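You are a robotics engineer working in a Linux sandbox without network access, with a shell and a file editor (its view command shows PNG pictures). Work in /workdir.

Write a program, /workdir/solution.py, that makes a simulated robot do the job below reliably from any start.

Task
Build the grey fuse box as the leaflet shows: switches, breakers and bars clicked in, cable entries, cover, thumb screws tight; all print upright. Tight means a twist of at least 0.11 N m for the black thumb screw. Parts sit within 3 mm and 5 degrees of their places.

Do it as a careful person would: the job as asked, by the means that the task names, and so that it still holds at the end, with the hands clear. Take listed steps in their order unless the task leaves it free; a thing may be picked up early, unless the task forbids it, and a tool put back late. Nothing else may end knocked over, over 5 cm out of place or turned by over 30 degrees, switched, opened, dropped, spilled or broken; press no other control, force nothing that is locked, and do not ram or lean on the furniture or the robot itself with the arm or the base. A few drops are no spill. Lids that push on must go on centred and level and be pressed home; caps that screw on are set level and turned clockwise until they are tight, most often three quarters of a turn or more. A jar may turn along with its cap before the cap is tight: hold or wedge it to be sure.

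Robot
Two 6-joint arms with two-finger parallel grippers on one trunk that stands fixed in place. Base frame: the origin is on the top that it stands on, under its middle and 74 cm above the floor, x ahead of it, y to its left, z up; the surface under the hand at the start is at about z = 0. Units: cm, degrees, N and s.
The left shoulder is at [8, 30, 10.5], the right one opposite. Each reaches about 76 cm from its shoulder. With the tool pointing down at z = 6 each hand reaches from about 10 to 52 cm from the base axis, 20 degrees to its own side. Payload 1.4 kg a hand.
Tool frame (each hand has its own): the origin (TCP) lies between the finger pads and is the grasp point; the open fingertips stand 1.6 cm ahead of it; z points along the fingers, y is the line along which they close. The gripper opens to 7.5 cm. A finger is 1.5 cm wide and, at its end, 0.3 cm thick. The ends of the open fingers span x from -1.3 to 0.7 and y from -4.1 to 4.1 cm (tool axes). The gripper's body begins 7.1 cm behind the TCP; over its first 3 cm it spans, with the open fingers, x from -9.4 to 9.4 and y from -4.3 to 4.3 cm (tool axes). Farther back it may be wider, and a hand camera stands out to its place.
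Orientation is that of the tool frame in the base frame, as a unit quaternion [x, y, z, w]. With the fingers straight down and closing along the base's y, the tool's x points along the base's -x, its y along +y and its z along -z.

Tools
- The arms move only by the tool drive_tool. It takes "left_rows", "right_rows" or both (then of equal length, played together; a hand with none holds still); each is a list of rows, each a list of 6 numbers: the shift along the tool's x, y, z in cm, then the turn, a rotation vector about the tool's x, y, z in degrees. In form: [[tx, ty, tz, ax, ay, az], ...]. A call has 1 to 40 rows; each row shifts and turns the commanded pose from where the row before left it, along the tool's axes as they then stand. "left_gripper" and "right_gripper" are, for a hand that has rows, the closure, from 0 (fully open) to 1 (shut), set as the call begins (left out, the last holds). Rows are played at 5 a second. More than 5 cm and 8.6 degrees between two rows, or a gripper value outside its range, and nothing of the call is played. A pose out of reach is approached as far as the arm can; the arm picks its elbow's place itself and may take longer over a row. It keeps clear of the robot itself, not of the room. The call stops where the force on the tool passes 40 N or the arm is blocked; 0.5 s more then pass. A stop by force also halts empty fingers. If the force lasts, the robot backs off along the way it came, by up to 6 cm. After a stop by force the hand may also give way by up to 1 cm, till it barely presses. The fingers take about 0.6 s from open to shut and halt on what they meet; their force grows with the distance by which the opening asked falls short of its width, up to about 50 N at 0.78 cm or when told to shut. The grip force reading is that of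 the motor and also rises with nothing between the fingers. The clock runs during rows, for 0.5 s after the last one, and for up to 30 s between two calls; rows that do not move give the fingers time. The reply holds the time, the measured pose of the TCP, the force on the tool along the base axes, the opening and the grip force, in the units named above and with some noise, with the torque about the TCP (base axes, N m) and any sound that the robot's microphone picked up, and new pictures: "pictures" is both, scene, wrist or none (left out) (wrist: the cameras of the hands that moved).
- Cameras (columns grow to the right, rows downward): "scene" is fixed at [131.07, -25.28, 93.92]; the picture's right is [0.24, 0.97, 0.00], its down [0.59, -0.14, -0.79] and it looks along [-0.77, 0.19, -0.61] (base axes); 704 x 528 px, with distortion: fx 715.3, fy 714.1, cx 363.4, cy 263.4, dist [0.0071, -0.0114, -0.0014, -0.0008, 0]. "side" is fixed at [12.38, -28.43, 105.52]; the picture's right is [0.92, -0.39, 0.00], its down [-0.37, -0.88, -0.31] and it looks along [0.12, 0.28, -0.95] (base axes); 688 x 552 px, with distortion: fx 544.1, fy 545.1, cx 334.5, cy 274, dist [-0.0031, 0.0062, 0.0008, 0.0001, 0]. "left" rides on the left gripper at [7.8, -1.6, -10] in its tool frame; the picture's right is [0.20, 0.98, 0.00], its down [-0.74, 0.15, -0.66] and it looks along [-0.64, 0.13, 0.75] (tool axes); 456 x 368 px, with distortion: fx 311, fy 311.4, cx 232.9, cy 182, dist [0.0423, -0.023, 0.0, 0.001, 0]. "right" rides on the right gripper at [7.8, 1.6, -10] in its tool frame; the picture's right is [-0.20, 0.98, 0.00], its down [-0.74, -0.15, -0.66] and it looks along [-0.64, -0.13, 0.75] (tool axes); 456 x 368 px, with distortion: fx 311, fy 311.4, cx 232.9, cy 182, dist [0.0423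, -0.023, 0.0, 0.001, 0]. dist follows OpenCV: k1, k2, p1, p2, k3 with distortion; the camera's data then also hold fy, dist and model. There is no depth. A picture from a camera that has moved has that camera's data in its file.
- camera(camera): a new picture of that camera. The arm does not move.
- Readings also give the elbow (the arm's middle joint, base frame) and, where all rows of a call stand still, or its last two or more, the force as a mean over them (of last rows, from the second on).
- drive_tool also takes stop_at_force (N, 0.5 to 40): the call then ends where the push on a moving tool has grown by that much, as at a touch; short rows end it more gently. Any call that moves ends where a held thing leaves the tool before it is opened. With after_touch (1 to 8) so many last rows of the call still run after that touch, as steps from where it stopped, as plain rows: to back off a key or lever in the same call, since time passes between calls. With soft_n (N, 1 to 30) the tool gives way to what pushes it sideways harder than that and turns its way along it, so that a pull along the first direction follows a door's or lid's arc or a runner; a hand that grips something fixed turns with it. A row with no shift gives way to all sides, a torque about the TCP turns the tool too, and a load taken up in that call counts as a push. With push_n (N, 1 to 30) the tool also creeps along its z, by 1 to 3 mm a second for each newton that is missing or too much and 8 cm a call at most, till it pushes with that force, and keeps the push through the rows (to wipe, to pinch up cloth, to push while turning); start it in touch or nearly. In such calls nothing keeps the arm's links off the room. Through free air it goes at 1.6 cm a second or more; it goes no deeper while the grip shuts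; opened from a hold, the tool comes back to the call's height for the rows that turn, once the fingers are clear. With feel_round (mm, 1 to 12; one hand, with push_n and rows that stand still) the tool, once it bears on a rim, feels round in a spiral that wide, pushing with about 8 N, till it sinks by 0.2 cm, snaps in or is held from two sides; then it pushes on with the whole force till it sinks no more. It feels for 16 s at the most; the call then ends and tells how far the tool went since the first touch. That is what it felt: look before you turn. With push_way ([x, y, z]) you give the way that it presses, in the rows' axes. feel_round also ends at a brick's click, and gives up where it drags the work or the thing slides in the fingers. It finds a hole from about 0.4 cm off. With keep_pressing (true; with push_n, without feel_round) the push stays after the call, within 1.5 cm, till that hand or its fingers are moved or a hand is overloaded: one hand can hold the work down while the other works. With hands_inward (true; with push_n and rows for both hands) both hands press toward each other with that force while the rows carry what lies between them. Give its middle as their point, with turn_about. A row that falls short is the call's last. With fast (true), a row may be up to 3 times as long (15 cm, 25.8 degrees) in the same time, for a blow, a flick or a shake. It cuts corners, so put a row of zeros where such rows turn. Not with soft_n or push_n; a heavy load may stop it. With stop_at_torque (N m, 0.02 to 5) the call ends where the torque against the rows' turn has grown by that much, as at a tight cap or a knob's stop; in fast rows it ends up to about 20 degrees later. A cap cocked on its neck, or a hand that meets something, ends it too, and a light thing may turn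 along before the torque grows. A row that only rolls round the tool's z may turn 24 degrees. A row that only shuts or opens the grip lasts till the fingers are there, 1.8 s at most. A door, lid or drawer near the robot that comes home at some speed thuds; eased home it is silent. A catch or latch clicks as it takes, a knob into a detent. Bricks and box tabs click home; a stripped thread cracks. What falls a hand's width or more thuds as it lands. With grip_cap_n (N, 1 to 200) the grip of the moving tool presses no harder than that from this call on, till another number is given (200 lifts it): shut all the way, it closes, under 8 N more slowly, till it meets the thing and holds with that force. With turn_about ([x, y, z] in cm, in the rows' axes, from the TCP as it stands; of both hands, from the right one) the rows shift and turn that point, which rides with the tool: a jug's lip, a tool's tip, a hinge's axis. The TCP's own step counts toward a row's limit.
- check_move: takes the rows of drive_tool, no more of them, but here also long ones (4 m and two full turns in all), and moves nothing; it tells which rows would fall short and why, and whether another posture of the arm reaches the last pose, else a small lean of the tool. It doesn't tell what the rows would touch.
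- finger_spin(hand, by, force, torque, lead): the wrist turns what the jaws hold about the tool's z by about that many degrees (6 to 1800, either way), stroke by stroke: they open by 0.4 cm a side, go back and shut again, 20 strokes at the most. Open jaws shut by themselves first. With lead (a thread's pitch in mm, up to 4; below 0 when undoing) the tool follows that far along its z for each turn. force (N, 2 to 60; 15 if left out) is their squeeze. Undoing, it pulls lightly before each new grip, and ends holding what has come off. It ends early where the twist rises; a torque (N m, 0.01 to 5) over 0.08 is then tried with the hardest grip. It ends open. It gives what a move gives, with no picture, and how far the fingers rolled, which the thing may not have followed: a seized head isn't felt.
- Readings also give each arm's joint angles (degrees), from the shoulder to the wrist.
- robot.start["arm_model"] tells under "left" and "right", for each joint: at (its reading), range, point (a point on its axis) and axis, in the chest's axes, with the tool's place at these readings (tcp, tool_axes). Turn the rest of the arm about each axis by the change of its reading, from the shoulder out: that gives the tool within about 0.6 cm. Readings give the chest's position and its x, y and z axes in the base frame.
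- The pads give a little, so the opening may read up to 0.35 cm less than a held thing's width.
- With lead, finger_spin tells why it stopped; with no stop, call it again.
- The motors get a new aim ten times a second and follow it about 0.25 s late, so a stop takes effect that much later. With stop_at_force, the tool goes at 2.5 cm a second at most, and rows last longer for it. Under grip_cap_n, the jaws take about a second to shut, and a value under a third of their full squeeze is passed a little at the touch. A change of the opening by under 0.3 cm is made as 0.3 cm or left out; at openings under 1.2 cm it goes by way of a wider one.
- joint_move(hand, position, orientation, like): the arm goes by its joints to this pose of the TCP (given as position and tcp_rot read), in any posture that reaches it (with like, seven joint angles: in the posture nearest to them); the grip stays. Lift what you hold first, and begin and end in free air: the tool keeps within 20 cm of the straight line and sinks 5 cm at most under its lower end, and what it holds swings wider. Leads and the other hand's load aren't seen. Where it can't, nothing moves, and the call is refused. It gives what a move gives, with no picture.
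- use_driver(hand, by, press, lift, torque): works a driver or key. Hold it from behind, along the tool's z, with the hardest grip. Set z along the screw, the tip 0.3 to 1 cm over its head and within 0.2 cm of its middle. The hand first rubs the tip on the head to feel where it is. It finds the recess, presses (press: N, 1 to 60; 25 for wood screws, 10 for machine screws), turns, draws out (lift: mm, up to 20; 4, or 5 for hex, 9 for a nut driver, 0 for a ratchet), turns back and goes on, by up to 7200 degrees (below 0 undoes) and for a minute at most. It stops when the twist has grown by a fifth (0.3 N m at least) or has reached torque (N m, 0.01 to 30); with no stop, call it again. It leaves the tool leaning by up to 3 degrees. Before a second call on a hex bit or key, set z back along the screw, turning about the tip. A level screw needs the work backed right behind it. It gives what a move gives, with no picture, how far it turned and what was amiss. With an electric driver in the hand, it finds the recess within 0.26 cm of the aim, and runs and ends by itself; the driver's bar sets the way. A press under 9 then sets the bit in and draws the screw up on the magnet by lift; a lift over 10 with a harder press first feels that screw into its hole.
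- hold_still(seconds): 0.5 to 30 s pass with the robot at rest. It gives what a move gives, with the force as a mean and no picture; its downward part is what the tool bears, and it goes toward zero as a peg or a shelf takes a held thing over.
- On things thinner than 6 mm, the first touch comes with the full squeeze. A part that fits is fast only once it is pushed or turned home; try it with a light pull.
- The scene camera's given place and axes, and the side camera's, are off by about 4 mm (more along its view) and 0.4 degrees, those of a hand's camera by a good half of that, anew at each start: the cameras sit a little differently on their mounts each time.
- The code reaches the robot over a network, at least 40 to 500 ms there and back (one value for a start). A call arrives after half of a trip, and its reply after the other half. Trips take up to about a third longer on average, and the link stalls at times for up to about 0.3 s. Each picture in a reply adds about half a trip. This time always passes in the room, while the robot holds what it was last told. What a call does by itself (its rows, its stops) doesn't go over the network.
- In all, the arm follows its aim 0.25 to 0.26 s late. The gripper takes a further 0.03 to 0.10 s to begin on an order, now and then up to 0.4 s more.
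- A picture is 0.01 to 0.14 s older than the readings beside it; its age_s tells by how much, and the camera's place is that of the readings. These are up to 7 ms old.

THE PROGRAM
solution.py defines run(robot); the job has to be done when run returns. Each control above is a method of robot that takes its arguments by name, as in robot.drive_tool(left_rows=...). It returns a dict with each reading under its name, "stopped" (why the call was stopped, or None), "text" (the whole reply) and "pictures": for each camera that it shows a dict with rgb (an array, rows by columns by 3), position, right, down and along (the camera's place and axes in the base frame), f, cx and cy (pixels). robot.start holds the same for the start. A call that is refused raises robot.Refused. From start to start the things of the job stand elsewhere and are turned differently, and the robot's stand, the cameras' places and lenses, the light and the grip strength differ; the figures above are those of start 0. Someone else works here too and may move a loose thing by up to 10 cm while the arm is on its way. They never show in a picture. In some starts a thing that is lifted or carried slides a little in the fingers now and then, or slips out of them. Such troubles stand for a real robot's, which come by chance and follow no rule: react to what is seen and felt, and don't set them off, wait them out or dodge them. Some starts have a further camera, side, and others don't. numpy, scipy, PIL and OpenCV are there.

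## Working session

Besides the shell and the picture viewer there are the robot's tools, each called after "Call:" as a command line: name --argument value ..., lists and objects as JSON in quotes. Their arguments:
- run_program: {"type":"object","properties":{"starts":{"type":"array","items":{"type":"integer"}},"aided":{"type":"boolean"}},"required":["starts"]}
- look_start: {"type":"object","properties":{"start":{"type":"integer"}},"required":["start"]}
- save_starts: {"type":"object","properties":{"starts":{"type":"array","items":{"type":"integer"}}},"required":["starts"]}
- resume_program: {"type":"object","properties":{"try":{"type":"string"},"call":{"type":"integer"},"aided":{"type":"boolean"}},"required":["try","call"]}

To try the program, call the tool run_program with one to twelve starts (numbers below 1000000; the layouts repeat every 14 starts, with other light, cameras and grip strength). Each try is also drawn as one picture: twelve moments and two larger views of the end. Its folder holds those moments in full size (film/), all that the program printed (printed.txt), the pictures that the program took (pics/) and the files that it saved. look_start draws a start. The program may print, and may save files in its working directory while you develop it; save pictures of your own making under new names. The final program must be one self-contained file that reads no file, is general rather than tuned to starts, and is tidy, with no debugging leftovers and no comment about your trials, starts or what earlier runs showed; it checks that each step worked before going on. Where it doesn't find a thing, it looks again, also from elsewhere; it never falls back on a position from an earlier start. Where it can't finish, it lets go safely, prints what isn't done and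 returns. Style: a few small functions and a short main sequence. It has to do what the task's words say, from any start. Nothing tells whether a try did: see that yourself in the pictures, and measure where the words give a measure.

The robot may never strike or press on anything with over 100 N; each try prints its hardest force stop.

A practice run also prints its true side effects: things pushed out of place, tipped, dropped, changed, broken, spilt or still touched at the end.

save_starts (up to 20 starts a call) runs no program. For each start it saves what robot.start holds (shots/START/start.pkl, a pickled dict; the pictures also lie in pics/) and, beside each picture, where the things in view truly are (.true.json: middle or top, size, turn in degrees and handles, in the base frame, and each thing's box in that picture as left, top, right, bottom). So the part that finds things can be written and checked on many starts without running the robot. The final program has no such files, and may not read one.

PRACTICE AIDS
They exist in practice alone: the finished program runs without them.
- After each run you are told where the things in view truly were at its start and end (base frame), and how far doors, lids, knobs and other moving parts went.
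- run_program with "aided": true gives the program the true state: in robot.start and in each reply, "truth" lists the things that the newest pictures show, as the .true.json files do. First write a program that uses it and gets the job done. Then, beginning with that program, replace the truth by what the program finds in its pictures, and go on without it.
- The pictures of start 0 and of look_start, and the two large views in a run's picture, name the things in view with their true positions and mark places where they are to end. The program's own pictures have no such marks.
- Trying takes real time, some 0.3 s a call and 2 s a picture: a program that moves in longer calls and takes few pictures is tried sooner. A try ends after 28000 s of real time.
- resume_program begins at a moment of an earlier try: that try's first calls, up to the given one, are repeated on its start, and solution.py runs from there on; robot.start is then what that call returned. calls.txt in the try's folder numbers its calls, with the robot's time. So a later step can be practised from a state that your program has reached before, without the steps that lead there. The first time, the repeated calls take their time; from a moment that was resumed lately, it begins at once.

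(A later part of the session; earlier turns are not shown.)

View /workdir/v/m.png

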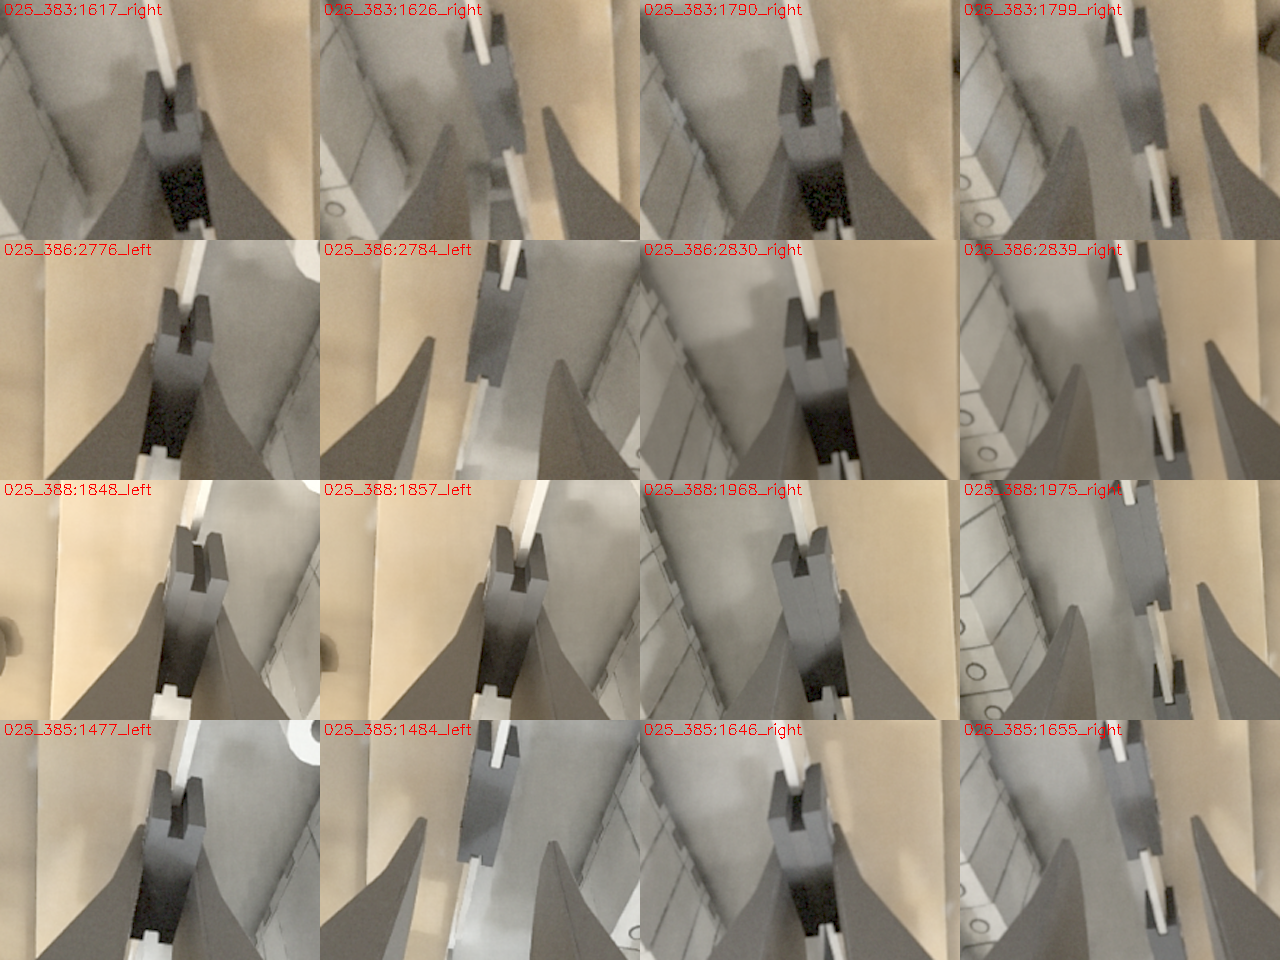

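```bash
cd /workdir; wc -l src/*.py solution.py; cmp solution.py dev/solution_025.py && echo same; cat src/d_kit.py src/j_main.py
```

```text
   112 src/a_geo.py
    77 src/b_shape.py
   214 src/c_view.py
   125 src/d_kit.py
   150 src/e_room.py
   130 src/f_arm.py
   270 src/g_bench.py
   123 src/h_plan.py
   343 src/i_job.py
   102 src/j_main.py
  1638 solution.py
  3284 total
same
# ---------------------------------------------------------------- the kit
# Every model has its origin in the middle of its underside; print reads along +x with +y up.

GREY, WHITE, STEEL, BLACK = (190, 188, 180), (235, 230, 215), (225, 225, 225), (45, 45, 45)
BLUE, GREEN, YELLOW, RED = (50, 100, 200), (45, 135, 55), (230, 185, 35), (200, 40, 40)
BOARD_TOP = 1.2
POSTS = ((-9.5, -7), (9.5, 7))
SOCKETS = {BLUE: -5.8, GREEN: 2.8}


def box_solids():
    solids = [(slab(11.2, 9.2, 0, 0.4), GREY), (block(-11.5, 11.5, 9.2, 9.5, 0, 3.6), GREY),
              (block(-2.2, 2.2, -9.5, -9.2, 0, 3.6), GREY), (slab(10, 1.75, 1.3, 1.4), STEEL)]
    solids += [(slab(0.7, 0.25, 1.35, 1.41, 2.5 * k), (90, 85, 80)) for k in range(-3, 4)]
    for s, post in zip((-1, 1), POSTS):
        stop = [(s * 8.16, 1.4), (s * 9, 1.4), (s * 9, 3.7), (s * 8.45, 3.7), (s * 8.16, 3.3)]
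        solids += [(block(s * 11.5, s * 11.2, -9.2, 9.2, 0, 3.6), GREY), (block(s * 5.8, s * 11.5, -9.5, -9.2, 0, 3.6), GREY),
                   (block(s * 2.2, s * 5.8, -9.5, -9.2, 0, 0.8), GREY), (prism(1, -2, 2, stop), (100, 100, 100)),
                   (drum(0.8, 0.4, 6, *post), GREY), (drum(0.3, 5.9, 6.01, *post, sides=8), BLACK)]
        for colour, x in SOCKETS.items():
            solids += [(slab(3.85, 0.13, 0.4, 0.86, x, 6.7 + s * 0.93), colour), (slab(0.13, 0.8, 0.4, 0.86, x + s * 3.72, 6.7), colour)]
    return solids


def cover_solids():
    sign = prism(2, 2.6, 2.71, [(-1.45, -8.7), (1.45, -8.7), (0, -6.05)])
    solids = [(slab(4.5, 0.5, 2.7, 4.25, 0, -4.6), WHITE), (sign, (150, 120, 25))]
    for s, post in zip((-1, 1), POSTS):
        solids += [(block(-11.5, 11.5, s * 2.37, s * 9.5, 2.4, 2.7), WHITE), (block(s * 8.2, s * 11.5, -2.37, 2.37, 2.4, 2.7), WHITE),
                   (block(s * 11.2, s * 11.5, -9.5, 9.5, 0, 2.4), WHITE), (block(-11.2, 11.2, s * 9.2, s * 9.5, 0, 2.4), WHITE),
                   (drum(0.35, 2.6, 2.71, *post, sides=8), BLACK)]
    return solids


def module_solids(half, colour):
    solids = [(slab(half, 4.2, 0.7, 5.1), GREY), (slab(half, 2.26, 5.1, 6.95), GREY),
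              (slab(half - 0.24, 0.36, 6.95, 7.56, 0, -1.1), colour), (slab(half - 0.1, 1.18, 6.85, 6.96, 0, 0.85), colour)]
    for s in (-1, 1):
        solids.append((prism(0, -half, half, [(s * 4.2, 0), (s * 4.2, 0.7), (s * 1.8, 0.7), (s * 1.8, 0.45), (s * 2.13, 0)]), GREY))
        solids += [(drum(0.38, 5, 5.11, x, s * 3.3, 8), (150, 150, 145)) for x in ((-0.9, 0.9) if half > 1 else (0,))]
    return solids


def bar_solids(colour):
    return [(np.r_[slab(3.34, 0.54, 0, 0)[::2], slab(3.5, 0.7, 0.24, 1.8)], colour), (slab(3.3, 0.43, 1.8, 2.58), BRASS)]


def entry_solids():
    solids = [(slab(1.74, 0.22, 0, 2.8), BLACK)]
    for s in (-1, 1):
        solids.append((prism(0, -2.2, 2.2, [(s * 0.7, 0), (s * 0.7, 2.8), (s * 0.22, 2.8), (s * 0.22, 0.4), (s * 0.45, 0)]), BLACK))
        solids += [(drum(radius, s * 0.6, s * depth, x, 1.4)[:, [0, 2, 1]], colour) for x in (-1.02, 1.02)
                   for radius, depth, colour in ((0.72, 0.705, (140, 140, 135)), (0.44, 0.71, BLACK))]
    return solids


def screw_solids():
    return [(drum(1.22, 1.9, 3.1), BLACK), (drum(0.68, 1.5, 1.9), BLACK), (drum(0.24, 0, 1.5), ZINC)]


@functools.cache
def hand_shape(width, swell=0.0):
    """The gripper in its tool frame; swell fattens the fingers so that they safely hide their own edges."""
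    tip, knuckle, root, slide = (1.6, -0.6, 0, 0.28), (-1.1, -3.17, 0.12, 0.76), (-4.76, -6.2, 0.29, 2.29), (-6.2, -9.4, 0.36, 2.36)
    solids = [(block(-9, 0.6, -6, 6, -8, -6.3), BLACK)]
    for s, pair in itertools.product((-1, 1), ((tip, knuckle), (knuckle, root), ((-4.76, -9.4, 0.29, 2.29), slide))):
        corners = [(x, s * (width / 2 + y), z + swell) for z, back, inner, outer in pair
                   for x in (0.59 + swell, back - swell) for y in (inner - swell, outer + 2 * swell)]
        solids.append((np.array(corners), BLACK))
    return Shape(solids)


def tilted(axis, *tilts):
    return turn(axis, np.array(tilts))


class Kind:
    """A sort of part.

    models: its solids in each colour; signs: the hues and attitudes to look for; flip: the axis of a half turn that hardly shows;
    twins: how many turns about z leave it the same; faces: closing axis and extent of what the fingers may pinch;
    rests: attitudes to put it down in, from which it may rock upright; way_in: the point from which it is lowered into its seat;
    sight: the range of angles below the level at which the camera has to see it there;
    forces: the push that seats it, or several for a part that is pressed ever harder till it clicks."""

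    def __init__(self, name, count, models, signs=(), flip=None, twins=1, faces=(), rests=(), way_in=3 * Z, sight=(27, 90), forces=(14, 24, 34), spacing=0.3):
        self.name, self.count, self.signs, self.faces, self.sight = name, count, signs, faces, sight
        self.rests, self.way_in, self.forces, self.clicks = rests, way_in, forces, len(forces) > 1
        self.shapes = {colour: Shape(solids, spacing) for colour, solids in models.items()}
        self.shape = next(iter(self.shapes.values()))
        middle = pose(place=self.shape.centre)
        self.flips = [pose()] + ([] if flip is None else [middle @ pose(turn(flip, 180)) @ inv(middle)])
        self.twins = pose(turn(Z, np.arange(twins) * 360 / twins))


def module_kind(name, count, half, colours):
    signs = {Hue.PALE: tilted(Y, 90)} | {hue_of(colour).item(): tilted(Y, 0) for colour in colours}
    faces = [(1, slab(half, 2.26, 5.1, 6.95)), (2, slab(half, 1.1, 0.7, 6.96, 0, 0.6))] + [(2, slab(half, 0.9, 0, 5.11, 0, y)) for y in (-3.3, 3.3)]
    return Kind(name, count, {colour: module_solids(half, colour) for colour in colours}, signs, flip=Z,
                faces=faces, rests=tilted(Y, 0, 90, -90), way_in=(1, 0, 3.8))


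def bar_kind(name, colour):
    faces = [(0, slab(3.5, 0.7, 0.24, 1.8)), (1, slab(1.5, 0.7, 0.6, 1.8)), (1, slab(1.5, 0.43, 1.8, 2.58)), (2, slab(1.5, 0.43, 0, 2.58))]
    return Kind(name, 1, {colour: bar_solids(colour)}, {hue_of(colour).item(): tilted(X, 0, 90)}, twins=2,
                faces=faces, rests=tilted(X, 10, -10, 90, -90), way_in=1.5 * Z, spacing=0.25)


BOX = Kind("box", 1, {GREY: box_solids()}, spacing=0.4)
COVER = Kind("cover", 1, {WHITE: cover_solids()}, {Hue.PALE: tilted(X, 0)}, flip=Z,
             faces=[(1, slab(1.5, 0.5, 2.7, 4.25, 0, -4.6))], rests=tilted(X, 0), forces=(14,), spacing=0.4)
SWITCH = module_kind("switch", 2, 1.75, (RED, BLACK))
BREAKER = module_kind("breaker", 5, 0.85, (BLUE, YELLOW))
BARS = {BLUE: bar_kind("neutral bar", BLUE), GREEN: bar_kind("earth bar", GREEN)}
ENTRY = Kind("cable entry", 2, {BLACK: entry_solids()}, {Hue.DARK: np.r_[tilted(X, 0, 90), tilted(Y, 20, 90)]}, flip=X, twins=2,
             faces=[(0, slab(2.2, 0.7, 0, 2.8)), (1, slab(1.5, 0.7, 1, 2.8)), (2, slab(1.5, 0.7, 0, 2.8))],
             rests=tilted(X, 10, -10, 90, -90), way_in=3.7 * Z, forces=(20,), spacing=0.2)
SCREW = Kind("thumb screw", 2, {BLACK: screw_solids()}, {Hue.DARK: tilted(X, 0, 61, 93, 140, 180)}, twins=12,
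             faces=[(0, slab(1.2, 0.4, 1.9, 3.1)), (0, slab(0.24, 0.3, 0, 1.5))], rests=tilted(X, 61, 93), way_in=2 * Z, sight=(16, 45), forces=(), spacing=0.15)
HOLES = ((29.8, -10.7), (35.3, -10.7))
BOARD = Shape([(slab(38, 14, -BOARD_TOP, 0), WOOD), (slab(4.7, 2, 0, 1.8, 32.55, -10.7), WOOD)]
              + [(drum(0.36, 1.7, 1.81, *hole, sides=8), BLACK) for hole in HOLES], 0.6)
STAND = Shape([(drum(radius, 0, height), BLACK) for radius, height in ((5.2, 5), (4.2, 11), (2.5, 60))]
              + [(solid, BLACK) for y in (-30, 30) for solid in (drum(4.3, 0, 16, 6, y), slab(4, 10.3, 0, 1, 6.3, y))], 5)



# ---------------------------------------------------------------- thumb screws and the whole job

STROKE_STEP, HEAD_OPENING = 8.0, 3.8
THREAD, THREAD_TURN = 0.55, 2200  # a screw's way down, and the turn that it takes
SNUG, TIGHT = 0.12, 0.25  # N m


def stroke(arm, relief, spot):
    """Tool poses for the longest clockwise turn of the fingers' pads about an upright axis; the hand leans where that helps."""
    runs = []
    for lean in range(-18, 19, 6):
        tools = pose(turn(Z, np.arange(0, -720, -STROKE_STEP)) @ turn(X, 180) @ turn(Y, lean), spot) @ shift(z=-1)
        q = joints(arm.shoulder, tools)
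        fine = (slack(q - arm.offsets) > 5) & (relief.room(arm_cloud(arm, q, HEAD_OPENING)) > 0.1) & ~folds_up(arm, q)
        run = max((tools[first:first + np.argmin(np.r_[fine[first:first + 26], False])] for first in range(len(tools) // 2)), key=len)
        runs.append((len(run) - 0.5 * abs(lean), arm, run))
    return max(runs, key=lambda run: run[0])


class Builder(Fitter):
    """turned is the angle by which the screw in hand has been run down."""
    turned = 0

    def turn_head(self, arm, way, firm):
        """One stroke on a screw's head, and the way back; gives the angle turned, and whether the twist stopped it."""
        arm.steer(way[0])
        arm.grip(0, 200 if firm else 10)
        if not 2.0 < arm.width < 2.7:
            raise Trouble("the screw's head is not between the fingers")
        start = arm.tool
        path = np.concatenate([between(a, b, sweep=STROKE_STEP / 2 + 0.5) for a, b in zip(way[:8], way[1:])]) if firm else way[1:]
        stopped = arm.play(path, stop_at_torque=TIGHT if firm else SNUG)["stopped"]
        angle = (30 - angles(arm.tool[:3, :3] @ start[:3, :3].T)[2]) % 360 - 30
        print("   stroke", firm, round(angle, 1), arm.reply[arm.side + "_torque"], bool(stopped))
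        arm.grip(HEAD_OPENING)
        arm.play(way[max(0, int(angle / STROKE_STEP)):0:-1])
        return angle, bool(stopped)

    def tighten(self, part, seat):
        """Runs a screw that stands in its post down with a light grip, and turns it tight with a firm one.

        A stall counts as tight only once the screw has had about the turns that its thread takes."""
        box = self.bench.box
        spot, relief = carry(box.pose @ seat, 1.95 * Z), self.bench.relief(part)
        _, arm, way = max((stroke(arm, relief, spot) for arm in self.arms), key=lambda run: run[0])
        if len(way) < 3:
            raise Trouble("no room to turn the screw")
        print("   strokes of", len(way), arm.side, way[0][2, 2])
        self.move(arm, posture(arm, shift(z=4) @ way[0]), self.bench.relief(), opening=HEAD_OPENING)
        self.follow_box(arm.look())
        way, firm, stalls = pose(place=carry(box.pose @ seat, 1.95 * Z) - spot) @ way, False, 0
        try:
            arm.steer(shift(z=2) @ way[0])
            while stalls < 12:
                angle, stopped = self.turn_head(arm, way, firm)
                self.turned += angle
                if firm and stopped and angle < np.interp(self.turned / THREAD_TURN, (0.7, 0.75, 0.95), (-30, 3.5, 7)):
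                    print("   tight", self.turned)
                    return
                if self.turned > 1.6 * THREAD_TURN:
                    self.turned = 0
                    break
                firm, stalls = stopped, (stalls + 1) * (angle < 10)
            raise Trouble("the screw does not run down")
        finally:
            self.let_go(arm, HEAD_OPENING)

    def build(self, kind, colour, seat):
        """Takes one part to its seat, putting it down and gripping it anew as often as need be."""
        tried, setbacks, self.turned = [], 0, 0
        while len(tried) < 25 and setbacks < 7:
            try:
                self.find_box()
                part = self.find(kind, colour, (self.bench.box.pose @ seat)[:3, 3])
                if kind is SCREW and (self.turned > 500 or self.sits(part, seat)) or self.advance(part, seat, tried):
                    if kind is SCREW:
                        self.tighten(part, seat)
                    return self.bench.join(part, seat @ shift(z=-THREAD * (kind is SCREW)))
            except self.mishaps as trouble:
                print("Trouble:", trouble)
                setbacks += 1
        raise Trouble(f"the {kind.name} could not be mounted")

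    def rest(self):
        for arm in self.arms:
            with contextlib.suppress(*self.mishaps):
                arm.travel(HOME[arm.side], self.bench.relief())


def run(robot):
    builder, left = Builder(robot), list(STEPS)
    try:
        builder.explore()
        while left:
            builder.build(*left[0])
            print(f"Mounted a {left.pop(0)[0].name}.")
    except builder.mishaps as trouble:
        print(f"Gave up: {trouble}. Not done: {', '.join(kind.name for kind, *_ in left)}.")
    if builder.bench:
        builder.rest()
```

```bash
cd /workdir; cat src/i_job.py
```

```text
# ---------------------------------------------------------------- looking about

UNKNOWN = Shape([(block(8, 58, -46, 48, 0, 9.3), GREY), (prism(1, -34, 20, [(50, 0), (64, 27), (80, 27), (80, 0)]), GREY)], 5)
SURVEY = {"left": [(30, 36), (46, 36), (48, 20), (30, 20), (36, 3), (47, 4), (26, 2), (14, 14), (12, 0)],
          "right": [(16, -35), (30, -30), (44, -26), (52, -10), (34, 0), (24, -8), (20, -22), (12, -10)]}


class Scout:
    """Both arms and what they know of the bench."""
    bench = None

    def __init__(self, robot):
        self.arms = [Arm(robot, side) for side in SHOULDER]
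        self.active, self.mishaps = self.arms[0], (Trouble, robot.Refused)

    def survey(self, relief, scatter=0):
        """Views of the whole bench, and more of its middle from different sides."""
        views = []
        for arm in self.arms:
            for spot in SURVEY[arm.side]:
                views.append(self.look_at(arm, np.r_[spot + np.random.uniform(-scatter, scatter, 2), 2], 31, relief))
            for count in range(3):
                views.append(self.look_at(arm, np.array([36, 1, 2]), 28, relief, views[len(views) - count:]))
        return views

    def explore(self):
        """Finds the box, calibrates the arms on it and finds the parts."""
        relief = Relief([(UNKNOWN, pose()), (STAND, pose())])
        for arm in self.arms:
            arm.play(forward(arm.shoulder, sweep(arm, arm.q, raised(arm, arm.q, 6))))
            arm.travel(HOME[arm.side], relief)
        for scatter in range(4):
            try:
                views = self.survey(relief, scatter)
                self.bench = Bench(calibrate(self.arms, views), views)
                return self.bench.search(views)
            except self.mishaps as trouble:
                print("Looking again:", trouble)
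                for arm in self.arms:
                    arm.adjust(np.zeros(9))
        raise Trouble("the fuse box is not to be found")

    def move(self, arm, goal, relief, **options):
        """Takes one arm to a posture, once the other is out of the way."""
        for other in self.arms:
            if other is not arm and np.abs(other.q - HOME[other.side]).max() > 12:
                other.travel(HOME[other.side], relief)
        self.active = arm
        arm.travel(goal, relief, **options)

    def look_at(self, arm, target, distance, relief, earlier=()):
        goal = next(viewpoints(arm, target, distance, relief, earlier), None)
        if goal is None:
            raise Trouble("no clear place to look from")
        self.move(arm, goal, relief, opening=OPENING)
        return arm.look()

    def look_round(self, target, distance, count, earlier=()):
        arm = self.active if abs(target[1]) < 7 and target[0] < 45 else self.arms[int(target[1] < 0)]
        views, relief = [], self.bench.relief()
        for _ in range(count):
            views.append(self.look_at(arm, target, distance, relief, [*earlier, *views]))
        return views

    def examine(self, part):
        """Looks closely at a part from two sides, and tells whether it is there. What has gone is looked for nearby."""
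        views = self.look_round(part.centre, 16 + part.kind.shape.radius, 2)
        found = self.bench.review(views, part)
        there = found.score > 0.3
        if there:
            part.pose, part.colour, part.score = found.pose, found.colour, found.score
            self.bench.parts = [other for other in self.bench.parts if other is part or overlap(other.item, part.item) < 0.3]
            part.pose = shift(z=-self.bench.hover(part, self.bench.relief(part))) @ part.pose
        gone = [other for other in self.bench.gone(views) if other is not part] + [part] * (not there)
        for other in gone:
            views += self.look_round(other.centre, 32, 3)
            self.bench.parts.remove(other)
        if gone or any(self.bench.missing(kind) for kind in LOOSE):
            self.bench.search(views)
        return there

    def find(self, kind, colour, seat):
        """A loose part of this kind and colour, freshly seen; one that is at the seat comes first.

        If there is none, the bench is searched again, in the end also for the parts that are in doubt."""
        def rank(part):
            return 2 * (part.colour != colour) + 0.5 * part.failures - part.score - 20 * (norm(part.pose[:3, 3] - seat) < 4)

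        for attempt in range(3):
            for part in sorted((part for part in self.bench.parts if part.kind is kind), key=rank):
                if part in self.bench.parts and (part.colour == colour or not self.bench.missing(kind)) and self.examine(part) and part.colour == colour:
                    return part
            if attempt or self.bench.missing(kind):
                views = self.survey(self.bench.relief(), 3)
                self.bench.parts = [part for part in self.bench.parts if not attempt or part.kind is not kind and part.score > 0.6]
                self.bench.search(views, on_top=attempt > 0)
        raise Trouble(f"no {kind.name} is to be found")

    def follow(self, view, part, spread=(0.5, 0.5, 0.3, 2, 2, 4), starts=None, axes=np.eye(3)):
        """Brings a part's pose up to date with a view; gives the share of its edges that show where they should."""
        best = None, -1
        for start in [part.pose] + view.likeliest(part.item, self.bench.items(part), 1.5) if starts is None else starts:
            (place,), score = fit([view], (part.item[0], start), self.bench.items(part), spread, (12, 7, 4, 3, 2), axes)
            best = (place, score) if score > best[1] + 0.04 else best
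            if best[1] > 0.62:
                break
        part.pose, part.score = best
        return part.score

    def follow_box(self, view):
        old = self.bench.box.pose
        if self.follow(view, self.bench.box, (0.3, 0.3, 0.3, 0.5, 0.5, 0.7)) < 0.3:
            self.bench.box.pose = old
            raise Trouble("the fuse box is not where it was")

    def find_box(self):
        """Looks at the box from above; if it has moved, looks again and tries places far from the old one."""
        box, views = self.bench.box, []
        box.level()
        for reach, swing in ((2, 2), (11, 20), (18, 40)):
            views += self.look_round(box.centre, 32, 1, views)
            old = box.pose
            if self.follow(views[-1], box, (1, 1, 0.3, 1, 1, 3), [old] + views[-1].likeliest(box.item, [], reach, swing)) > 0.4:
                return box.level()
            box.pose = old
        raise Trouble("the fuse box is not to be found")


# ---------------------------------------------------------------- handling parts

SLIDES = np.array([pose(turn(Y, swing), (x, 0, z + 1)) @ shift(z=-1) for x, z, swing in (
    (0, 0, 0), (0, 0.5, 0), (0.5, 0, 0), (-0.5, 0, 0), (0, 0, 12), (0, 0, -12), (0.5, 0.5, 0), (-0.5, 0.5, 0), (0, 1, 0), (0, -0.5, 0))])


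class Fitter(Scout):
    """Takes parts to their seats. held is the pose of a part in the frame of the tool that holds it, gap its width there."""
    held = None

    def pick(self, part, hold):
        arm, relative = hold.arm, inv(part.pose) @ hold.tool
        self.move(arm, posture(arm, hold.tool @ shift(z=-BACK_OFF)), self.bench.relief(), opening=hold.opening)
        for back in (2.2, 0):
            view = arm.look()
            if self.follow(view, part) < 0.15 or part in self.bench.gone([view]):
                raise Trouble(f"the {part.kind.name} has moved")
            arm.steer(part.pose @ relative @ shift(z=-back), min(0.2, 0.5 * hold.play + 0.05))
        offset = twist(inv(part.pose @ relative) @ arm.tool)
        if norm(offset[:3]) > 0.5:
            raise Trouble(f"the fingers met something beside the {part.kind.name}")
        offset *= (1, 0, 1, 0, 1, 0)
        self.held, self.gap = inv(hold.grip @ pose(turn(offset[3:]), offset[:3])), hold.width
        arm.grip(0)
        self.check_width(arm, part)
        arm.play(forward(arm.shoulder, np.array([raised(arm, arm.q, height) for height in (0.7, 1.5, 3)])))
        self.check_hold(arm, part)

    def check_width(self, arm, part):
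        """The opening has to suit the grip; fingers on a thin shank may also have caught its collar."""
        if not -0.55 < arm.width - self.gap < (0.25 if self.gap > 0.6 else 1):
            raise Trouble(f"the {part.kind.name} is not rightly in the fingers")

    def check_hold(self, arm, part):
        """Looks how the part lies between the fingers, where it may have slid."""
        self.check_width(arm, part)
        view, tool, part.pose = arm.look(), arm.tool, arm.tool @ self.held
        self.follow(view, part, (0.4, 0.06, 0.4, 1, 6, 1), tool @ SLIDES @ self.held, tool[:3, :3])
        self.held = inv(tool) @ part.pose
        return view

    def bring(self, arm, part, place):
        load = carry(self.held, part.kind.shape.points)
        self.move(arm, posture(arm, place @ inv(self.held)), self.bench.relief(part), load=load)

    def let_go(self, arm, opening):
        self.held = None
        arm.grip(opening)
        arm.play(forward(arm.shoulder, np.array([posture(arm, arm.tool @ shift(z=-back)) for back in (1, 2, 3, BACK_OFF)])))

    def park(self, part, hold):
        arm = hold.arm
        self.bring(arm, part, shift(z=2) @ hold.place)
        self.check_hold(arm, part)
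        arm.steer(shift(z=-0.8) @ hold.place @ inv(self.held), give=0.8)
        part.pose = arm.tool @ self.held
        part.drop(self.bench.relief(part))
        self.let_go(arm, hold.opening)

    def recover(self, part, hold):
        """After a mishap: puts back what the hand still holds, and gets the hand clear."""
        arm = hold.arm
        try:
            if self.held is not None:
                self.check_width(arm, part)
                if not arm.steer(shift(z=1) @ arm.tool):
                    raise Trouble(f"the {part.kind.name} is stuck")
                return self.park(part, hold)
        except Trouble:
            part.pose = arm.tool @ self.held
            part.drop(self.bench.relief(part))
        self.let_go(arm, arm.width + 1 if self.held is not None and arm.width > 0.2 else arm.width)

    def line_up(self, arm, part, seat):
        """Sees the held part and the box in one picture, and steers the part to a pose in the box's frame."""
        self.follow_box(self.check_hold(arm, part))
        return arm.steer(self.bench.box.pose @ seat @ inv(self.held), 0.1)

    def off_seat(self, place, seat):
        return twist(inv(self.bench.box.pose @ seat) @ place)

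    def slip_in(self, arm, seat, side):
        """Gets a cable entry into its narrow cut-out: one corner first, sideways till it touches, then level."""
        corner = shift(1.74 * side)
        steps = [(-0.3, 3.3, 10), (-0.3, 2.3, 10), (-0.05, 2.3, 10), (0.2, 2.3, 10), (0.2, 2.1, 5), (0.15, 1.8, 1), (0.1, 1.4, 0)]
        path = [self.bench.box.pose @ seat @ shift(x * side, 0, z) @ corner @ pose(turn(Y, tilt * side)) @ inv(corner) @ inv(self.held)
                for x, z, tilt in steps]
        arm.steer(path[0], 0.1)
        arm.steer(path[1], 0.1, 0.6)
        arm.play(path[2:])

    def press_home(self, arm, part, seat):
        """Presses a part that is nearly in its seat; tells whether it clicked or, if it has no catch, went all the way."""
        for force in part.kind.forces:
            if not (part.kind.clicks and arm.snapped):
                arm.push((arm.tool @ self.held)[:3, 3], force)
        print("   pressed", arm.snapped, self.off_seat(arm.tool @ self.held, seat))
        return arm.snapped if part.kind.clicks else self.off_seat(arm.tool @ self.held, seat)[2] < 0.4

    def push_in(self, arm, part, seat):
        """Lowers a part by sight and presses it home; where it catches, tries a little to each side."""
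        for attempt, miss in enumerate(MISSES):
            aim = pose(place=miss) @ seat
            self.line_up(arm, part, aim @ shift(z=part.kind.way_in[2] - 0.4))
            if part.kind is ENTRY:
                self.slip_in(arm, seat, (-1) ** attempt)
            self.line_up(arm, part, aim)
            print("   lowered", self.off_seat(arm.tool @ self.held, seat))
            if self.off_seat(arm.tool @ self.held, seat)[2] < 0.8 and self.press_home(arm, part, seat):
                return True
            arm.steer(shift(z=0.6) @ arm.tool)

    def probe(self, arm, place):
        """Lowers the held screw from above a pose till it is stopped; gives where its tip was then."""
        arm.steer(shift(z=0.5) @ place @ inv(self.held), 0.1)
        arm.steer(shift(z=-1.8) @ place @ inv(self.held), give=0.7, step=0.4)
        return (arm.touch @ self.held)[:3, 3]

    def rub(self, arm, mouth):
        """Slides the tip of a screw that is through the cover round on the post, till it drops in; the cover gives way."""
        start, arm.strain = arm.tool @ self.held, np.zeros(6)
        arm.nudge(shift(z=-0.55) @ arm.tool)
        for radius in 0.075 * np.sqrt(np.arange(1, 40)):
            tip = arm.tool @ self.held
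            print("   X rub", tip[:3, 3] - mouth[:3, 3])
            if tip[2, 3] < mouth[2, 3] - 0.6:
                break
            spot = start[:3, 3] + radius * turn(Z, 2700 * radius) @ X
            if arm.nudge(pose(start[:3, :3], (*spot[:2], tip[2, 3])) @ inv(self.held)) > 1.5:
                break
        arm.ease()
        arm.steer(shift(z=-1.2) @ arm.tool, give=0.7, step=0.4)
        return (arm.touch @ self.held)[:3, 3]

    def feel_in(self, arm, part, seat):
        """Finds the hole for a screw. A touch on the cover beside it tells how far the tip is from the camera;
        then the tip hops to wherever the hole is likeliest, till it sinks through the cover."""
        for side in (0.9, -0.9, 0.9, -0.9):
            self.line_up(arm, part, seat @ shift(z=MOUTH + 1))
            tip = self.probe(arm, pose(place=side * arm.tool[:3, 1]) @ self.bench.box.pose @ seat @ shift(z=MOUTH))
            rebound = (arm.tool @ self.held)[2, 3] - tip[2]
            view = self.check_hold(arm, part)
            self.follow_box(view)
            mouth, tip = self.bench.box.pose @ seat @ shift(z=MOUTH), part.pose[:3, 3]
            error = tip - view.at_height(view.pixels(tip), mouth[2, 3] + rebound)
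            if abs(error[2]) > 0.8:
                raise Trouble("the screw does not lie in the fingers as it seemed")
            mouth = pose(place=error) @ mouth
            spots = mouth[:3, 3] + 0.05 * (np.argwhere(np.ones((33, 33, 1))) - (16, 16, 0))
            odds = np.exp(-(norm(spots - mouth[:3, 3]) / 0.4) ** 2)
            print("   X mouth", mouth[:3, 3] - (self.bench.box.pose @ seat @ shift(z=MOUTH))[:3, 3], rebound)
            for _ in range(10):
                arm.play([shift(z=mouth[2, 3] + 0.5 - tip[2]) @ arm.tool])
                tip = self.probe(arm, pose(mouth[:3, :3], spots[odds.argmax()]))
                print("   X hop aim", spots[odds.argmax()][:2] - mouth[:2, 3], "tip", tip - mouth[:3, 3])
                if mouth[2, 3] - tip[2] > 0.22:
                    break
                odds *= 1 - 0.8 * np.exp(-(norm((spots - tip)[:, :2]) / 0.2) ** 2)
            if 0.22 < mouth[2, 3] - tip[2] < 0.75:
                tip = self.rub(arm, mouth)
                print("   X rubbed", tip - mouth[:3, 3])
            if mouth[2, 3] - tip[2] >= 0.75:
                return True
            arm.steer(shift(z=1.2) @ arm.tool)

    def insert(self, part, hold, seat):
        arm, way_in = hold.arm, pose(place=part.kind.way_in)
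        seat = min(seat @ part.kind.twins, key=lambda twin: np.abs(self.bench.box.pose @ twin - hold.place).max())
        self.bring(arm, part, hold.place @ way_in @ shift(z=2))
        self.line_up(arm, part, seat @ way_in)
        if not (self.feel_in if part.kind is SCREW else self.push_in)(arm, part, seat):
            arm.steer(self.bench.box.pose @ seat @ way_in @ inv(self.held))
            raise Trouble(f"the {part.kind.name} does not go in")
        part.pose = self.bench.box.pose @ seat
        self.let_go(arm, hold.opening)

    def sits(self, part, seat):
        """Whether a part, as last seen, is in a seat."""
        off = min(self.off_seat(part.pose, seat @ part.kind.twins), key=lambda off: norm(off[3:]))
        print("   sits?", off)
        return norm(off[:3]) < 0.7 and norm(off[3:5]) < 7 and (abs(off[5]) < 7 or part.kind is SCREW)

    def advance(self, part, seat, tried):
        """Takes a part to its seat, or else to where it can be gripped better; tells whether it is now seated."""
        seats = self.bench.box.pose @ seat @ part.kind.twins
        first = hold = plan(self.bench, self.arms, part, seats, tried)
        arm = hold.arm
        try:
            self.pick(part, hold)
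            hold, arm.snapped = plan(self.bench, self.arms, part, seats, tried, arm), False
            if not hold.seat:
                return self.park(part, hold)
            self.insert(part, hold, seat)
        except self.mishaps as trouble:
            print("Trouble:", trouble)
            part.failures += 1
            if not (hold.seat and part.kind.clicks and arm.snapped):
                return self.recover(part, first)
            self.let_go(arm, hold.opening)
        finally:
            tried.append(hold.tool)
        if part.kind.clicks:
            return True
        view = arm.look()
        self.follow_box(view)
        return self.follow(view, part) > (0.68 if part.kind is SCREW else 0.2) and self.sits(part, seat)


MOUTH = 0.95  # from the top of the cover down to the start of the thread
MISSES = [(0, 0, 0), (0, 0, 0), (-0.1, 0.1, 0), (0.1, -0.1, 0), (-0.1, -0.1, 0), (0.1, 0.1, 0)]
LOOSE = (SWITCH, BREAKER, *BARS.values(), ENTRY, COVER, SCREW)
MODULES = ((SWITCH, RED, -6.3), (SWITCH, BLACK, -2.7), *((BREAKER, BLUE if slot < 3 else YELLOW, 1.8 * slot) for slot in range(5)))
STEPS = ([(kind, colour, shift(x, 0, 0.7)) for kind, colour, x in MODULES] + [(BARS[colour], colour, shift(x, 6.7, 0.4)) for colour, x in SOCKETS.items()]
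         + [(ENTRY, BLACK, shift(x, -9.35, 0.8)) for x in (-4, 4)] + [(COVER, WHITE, shift(z=3.6))] + [(SCREW, BLACK, shift(*post, 5.35)) for post in POSTS])
```

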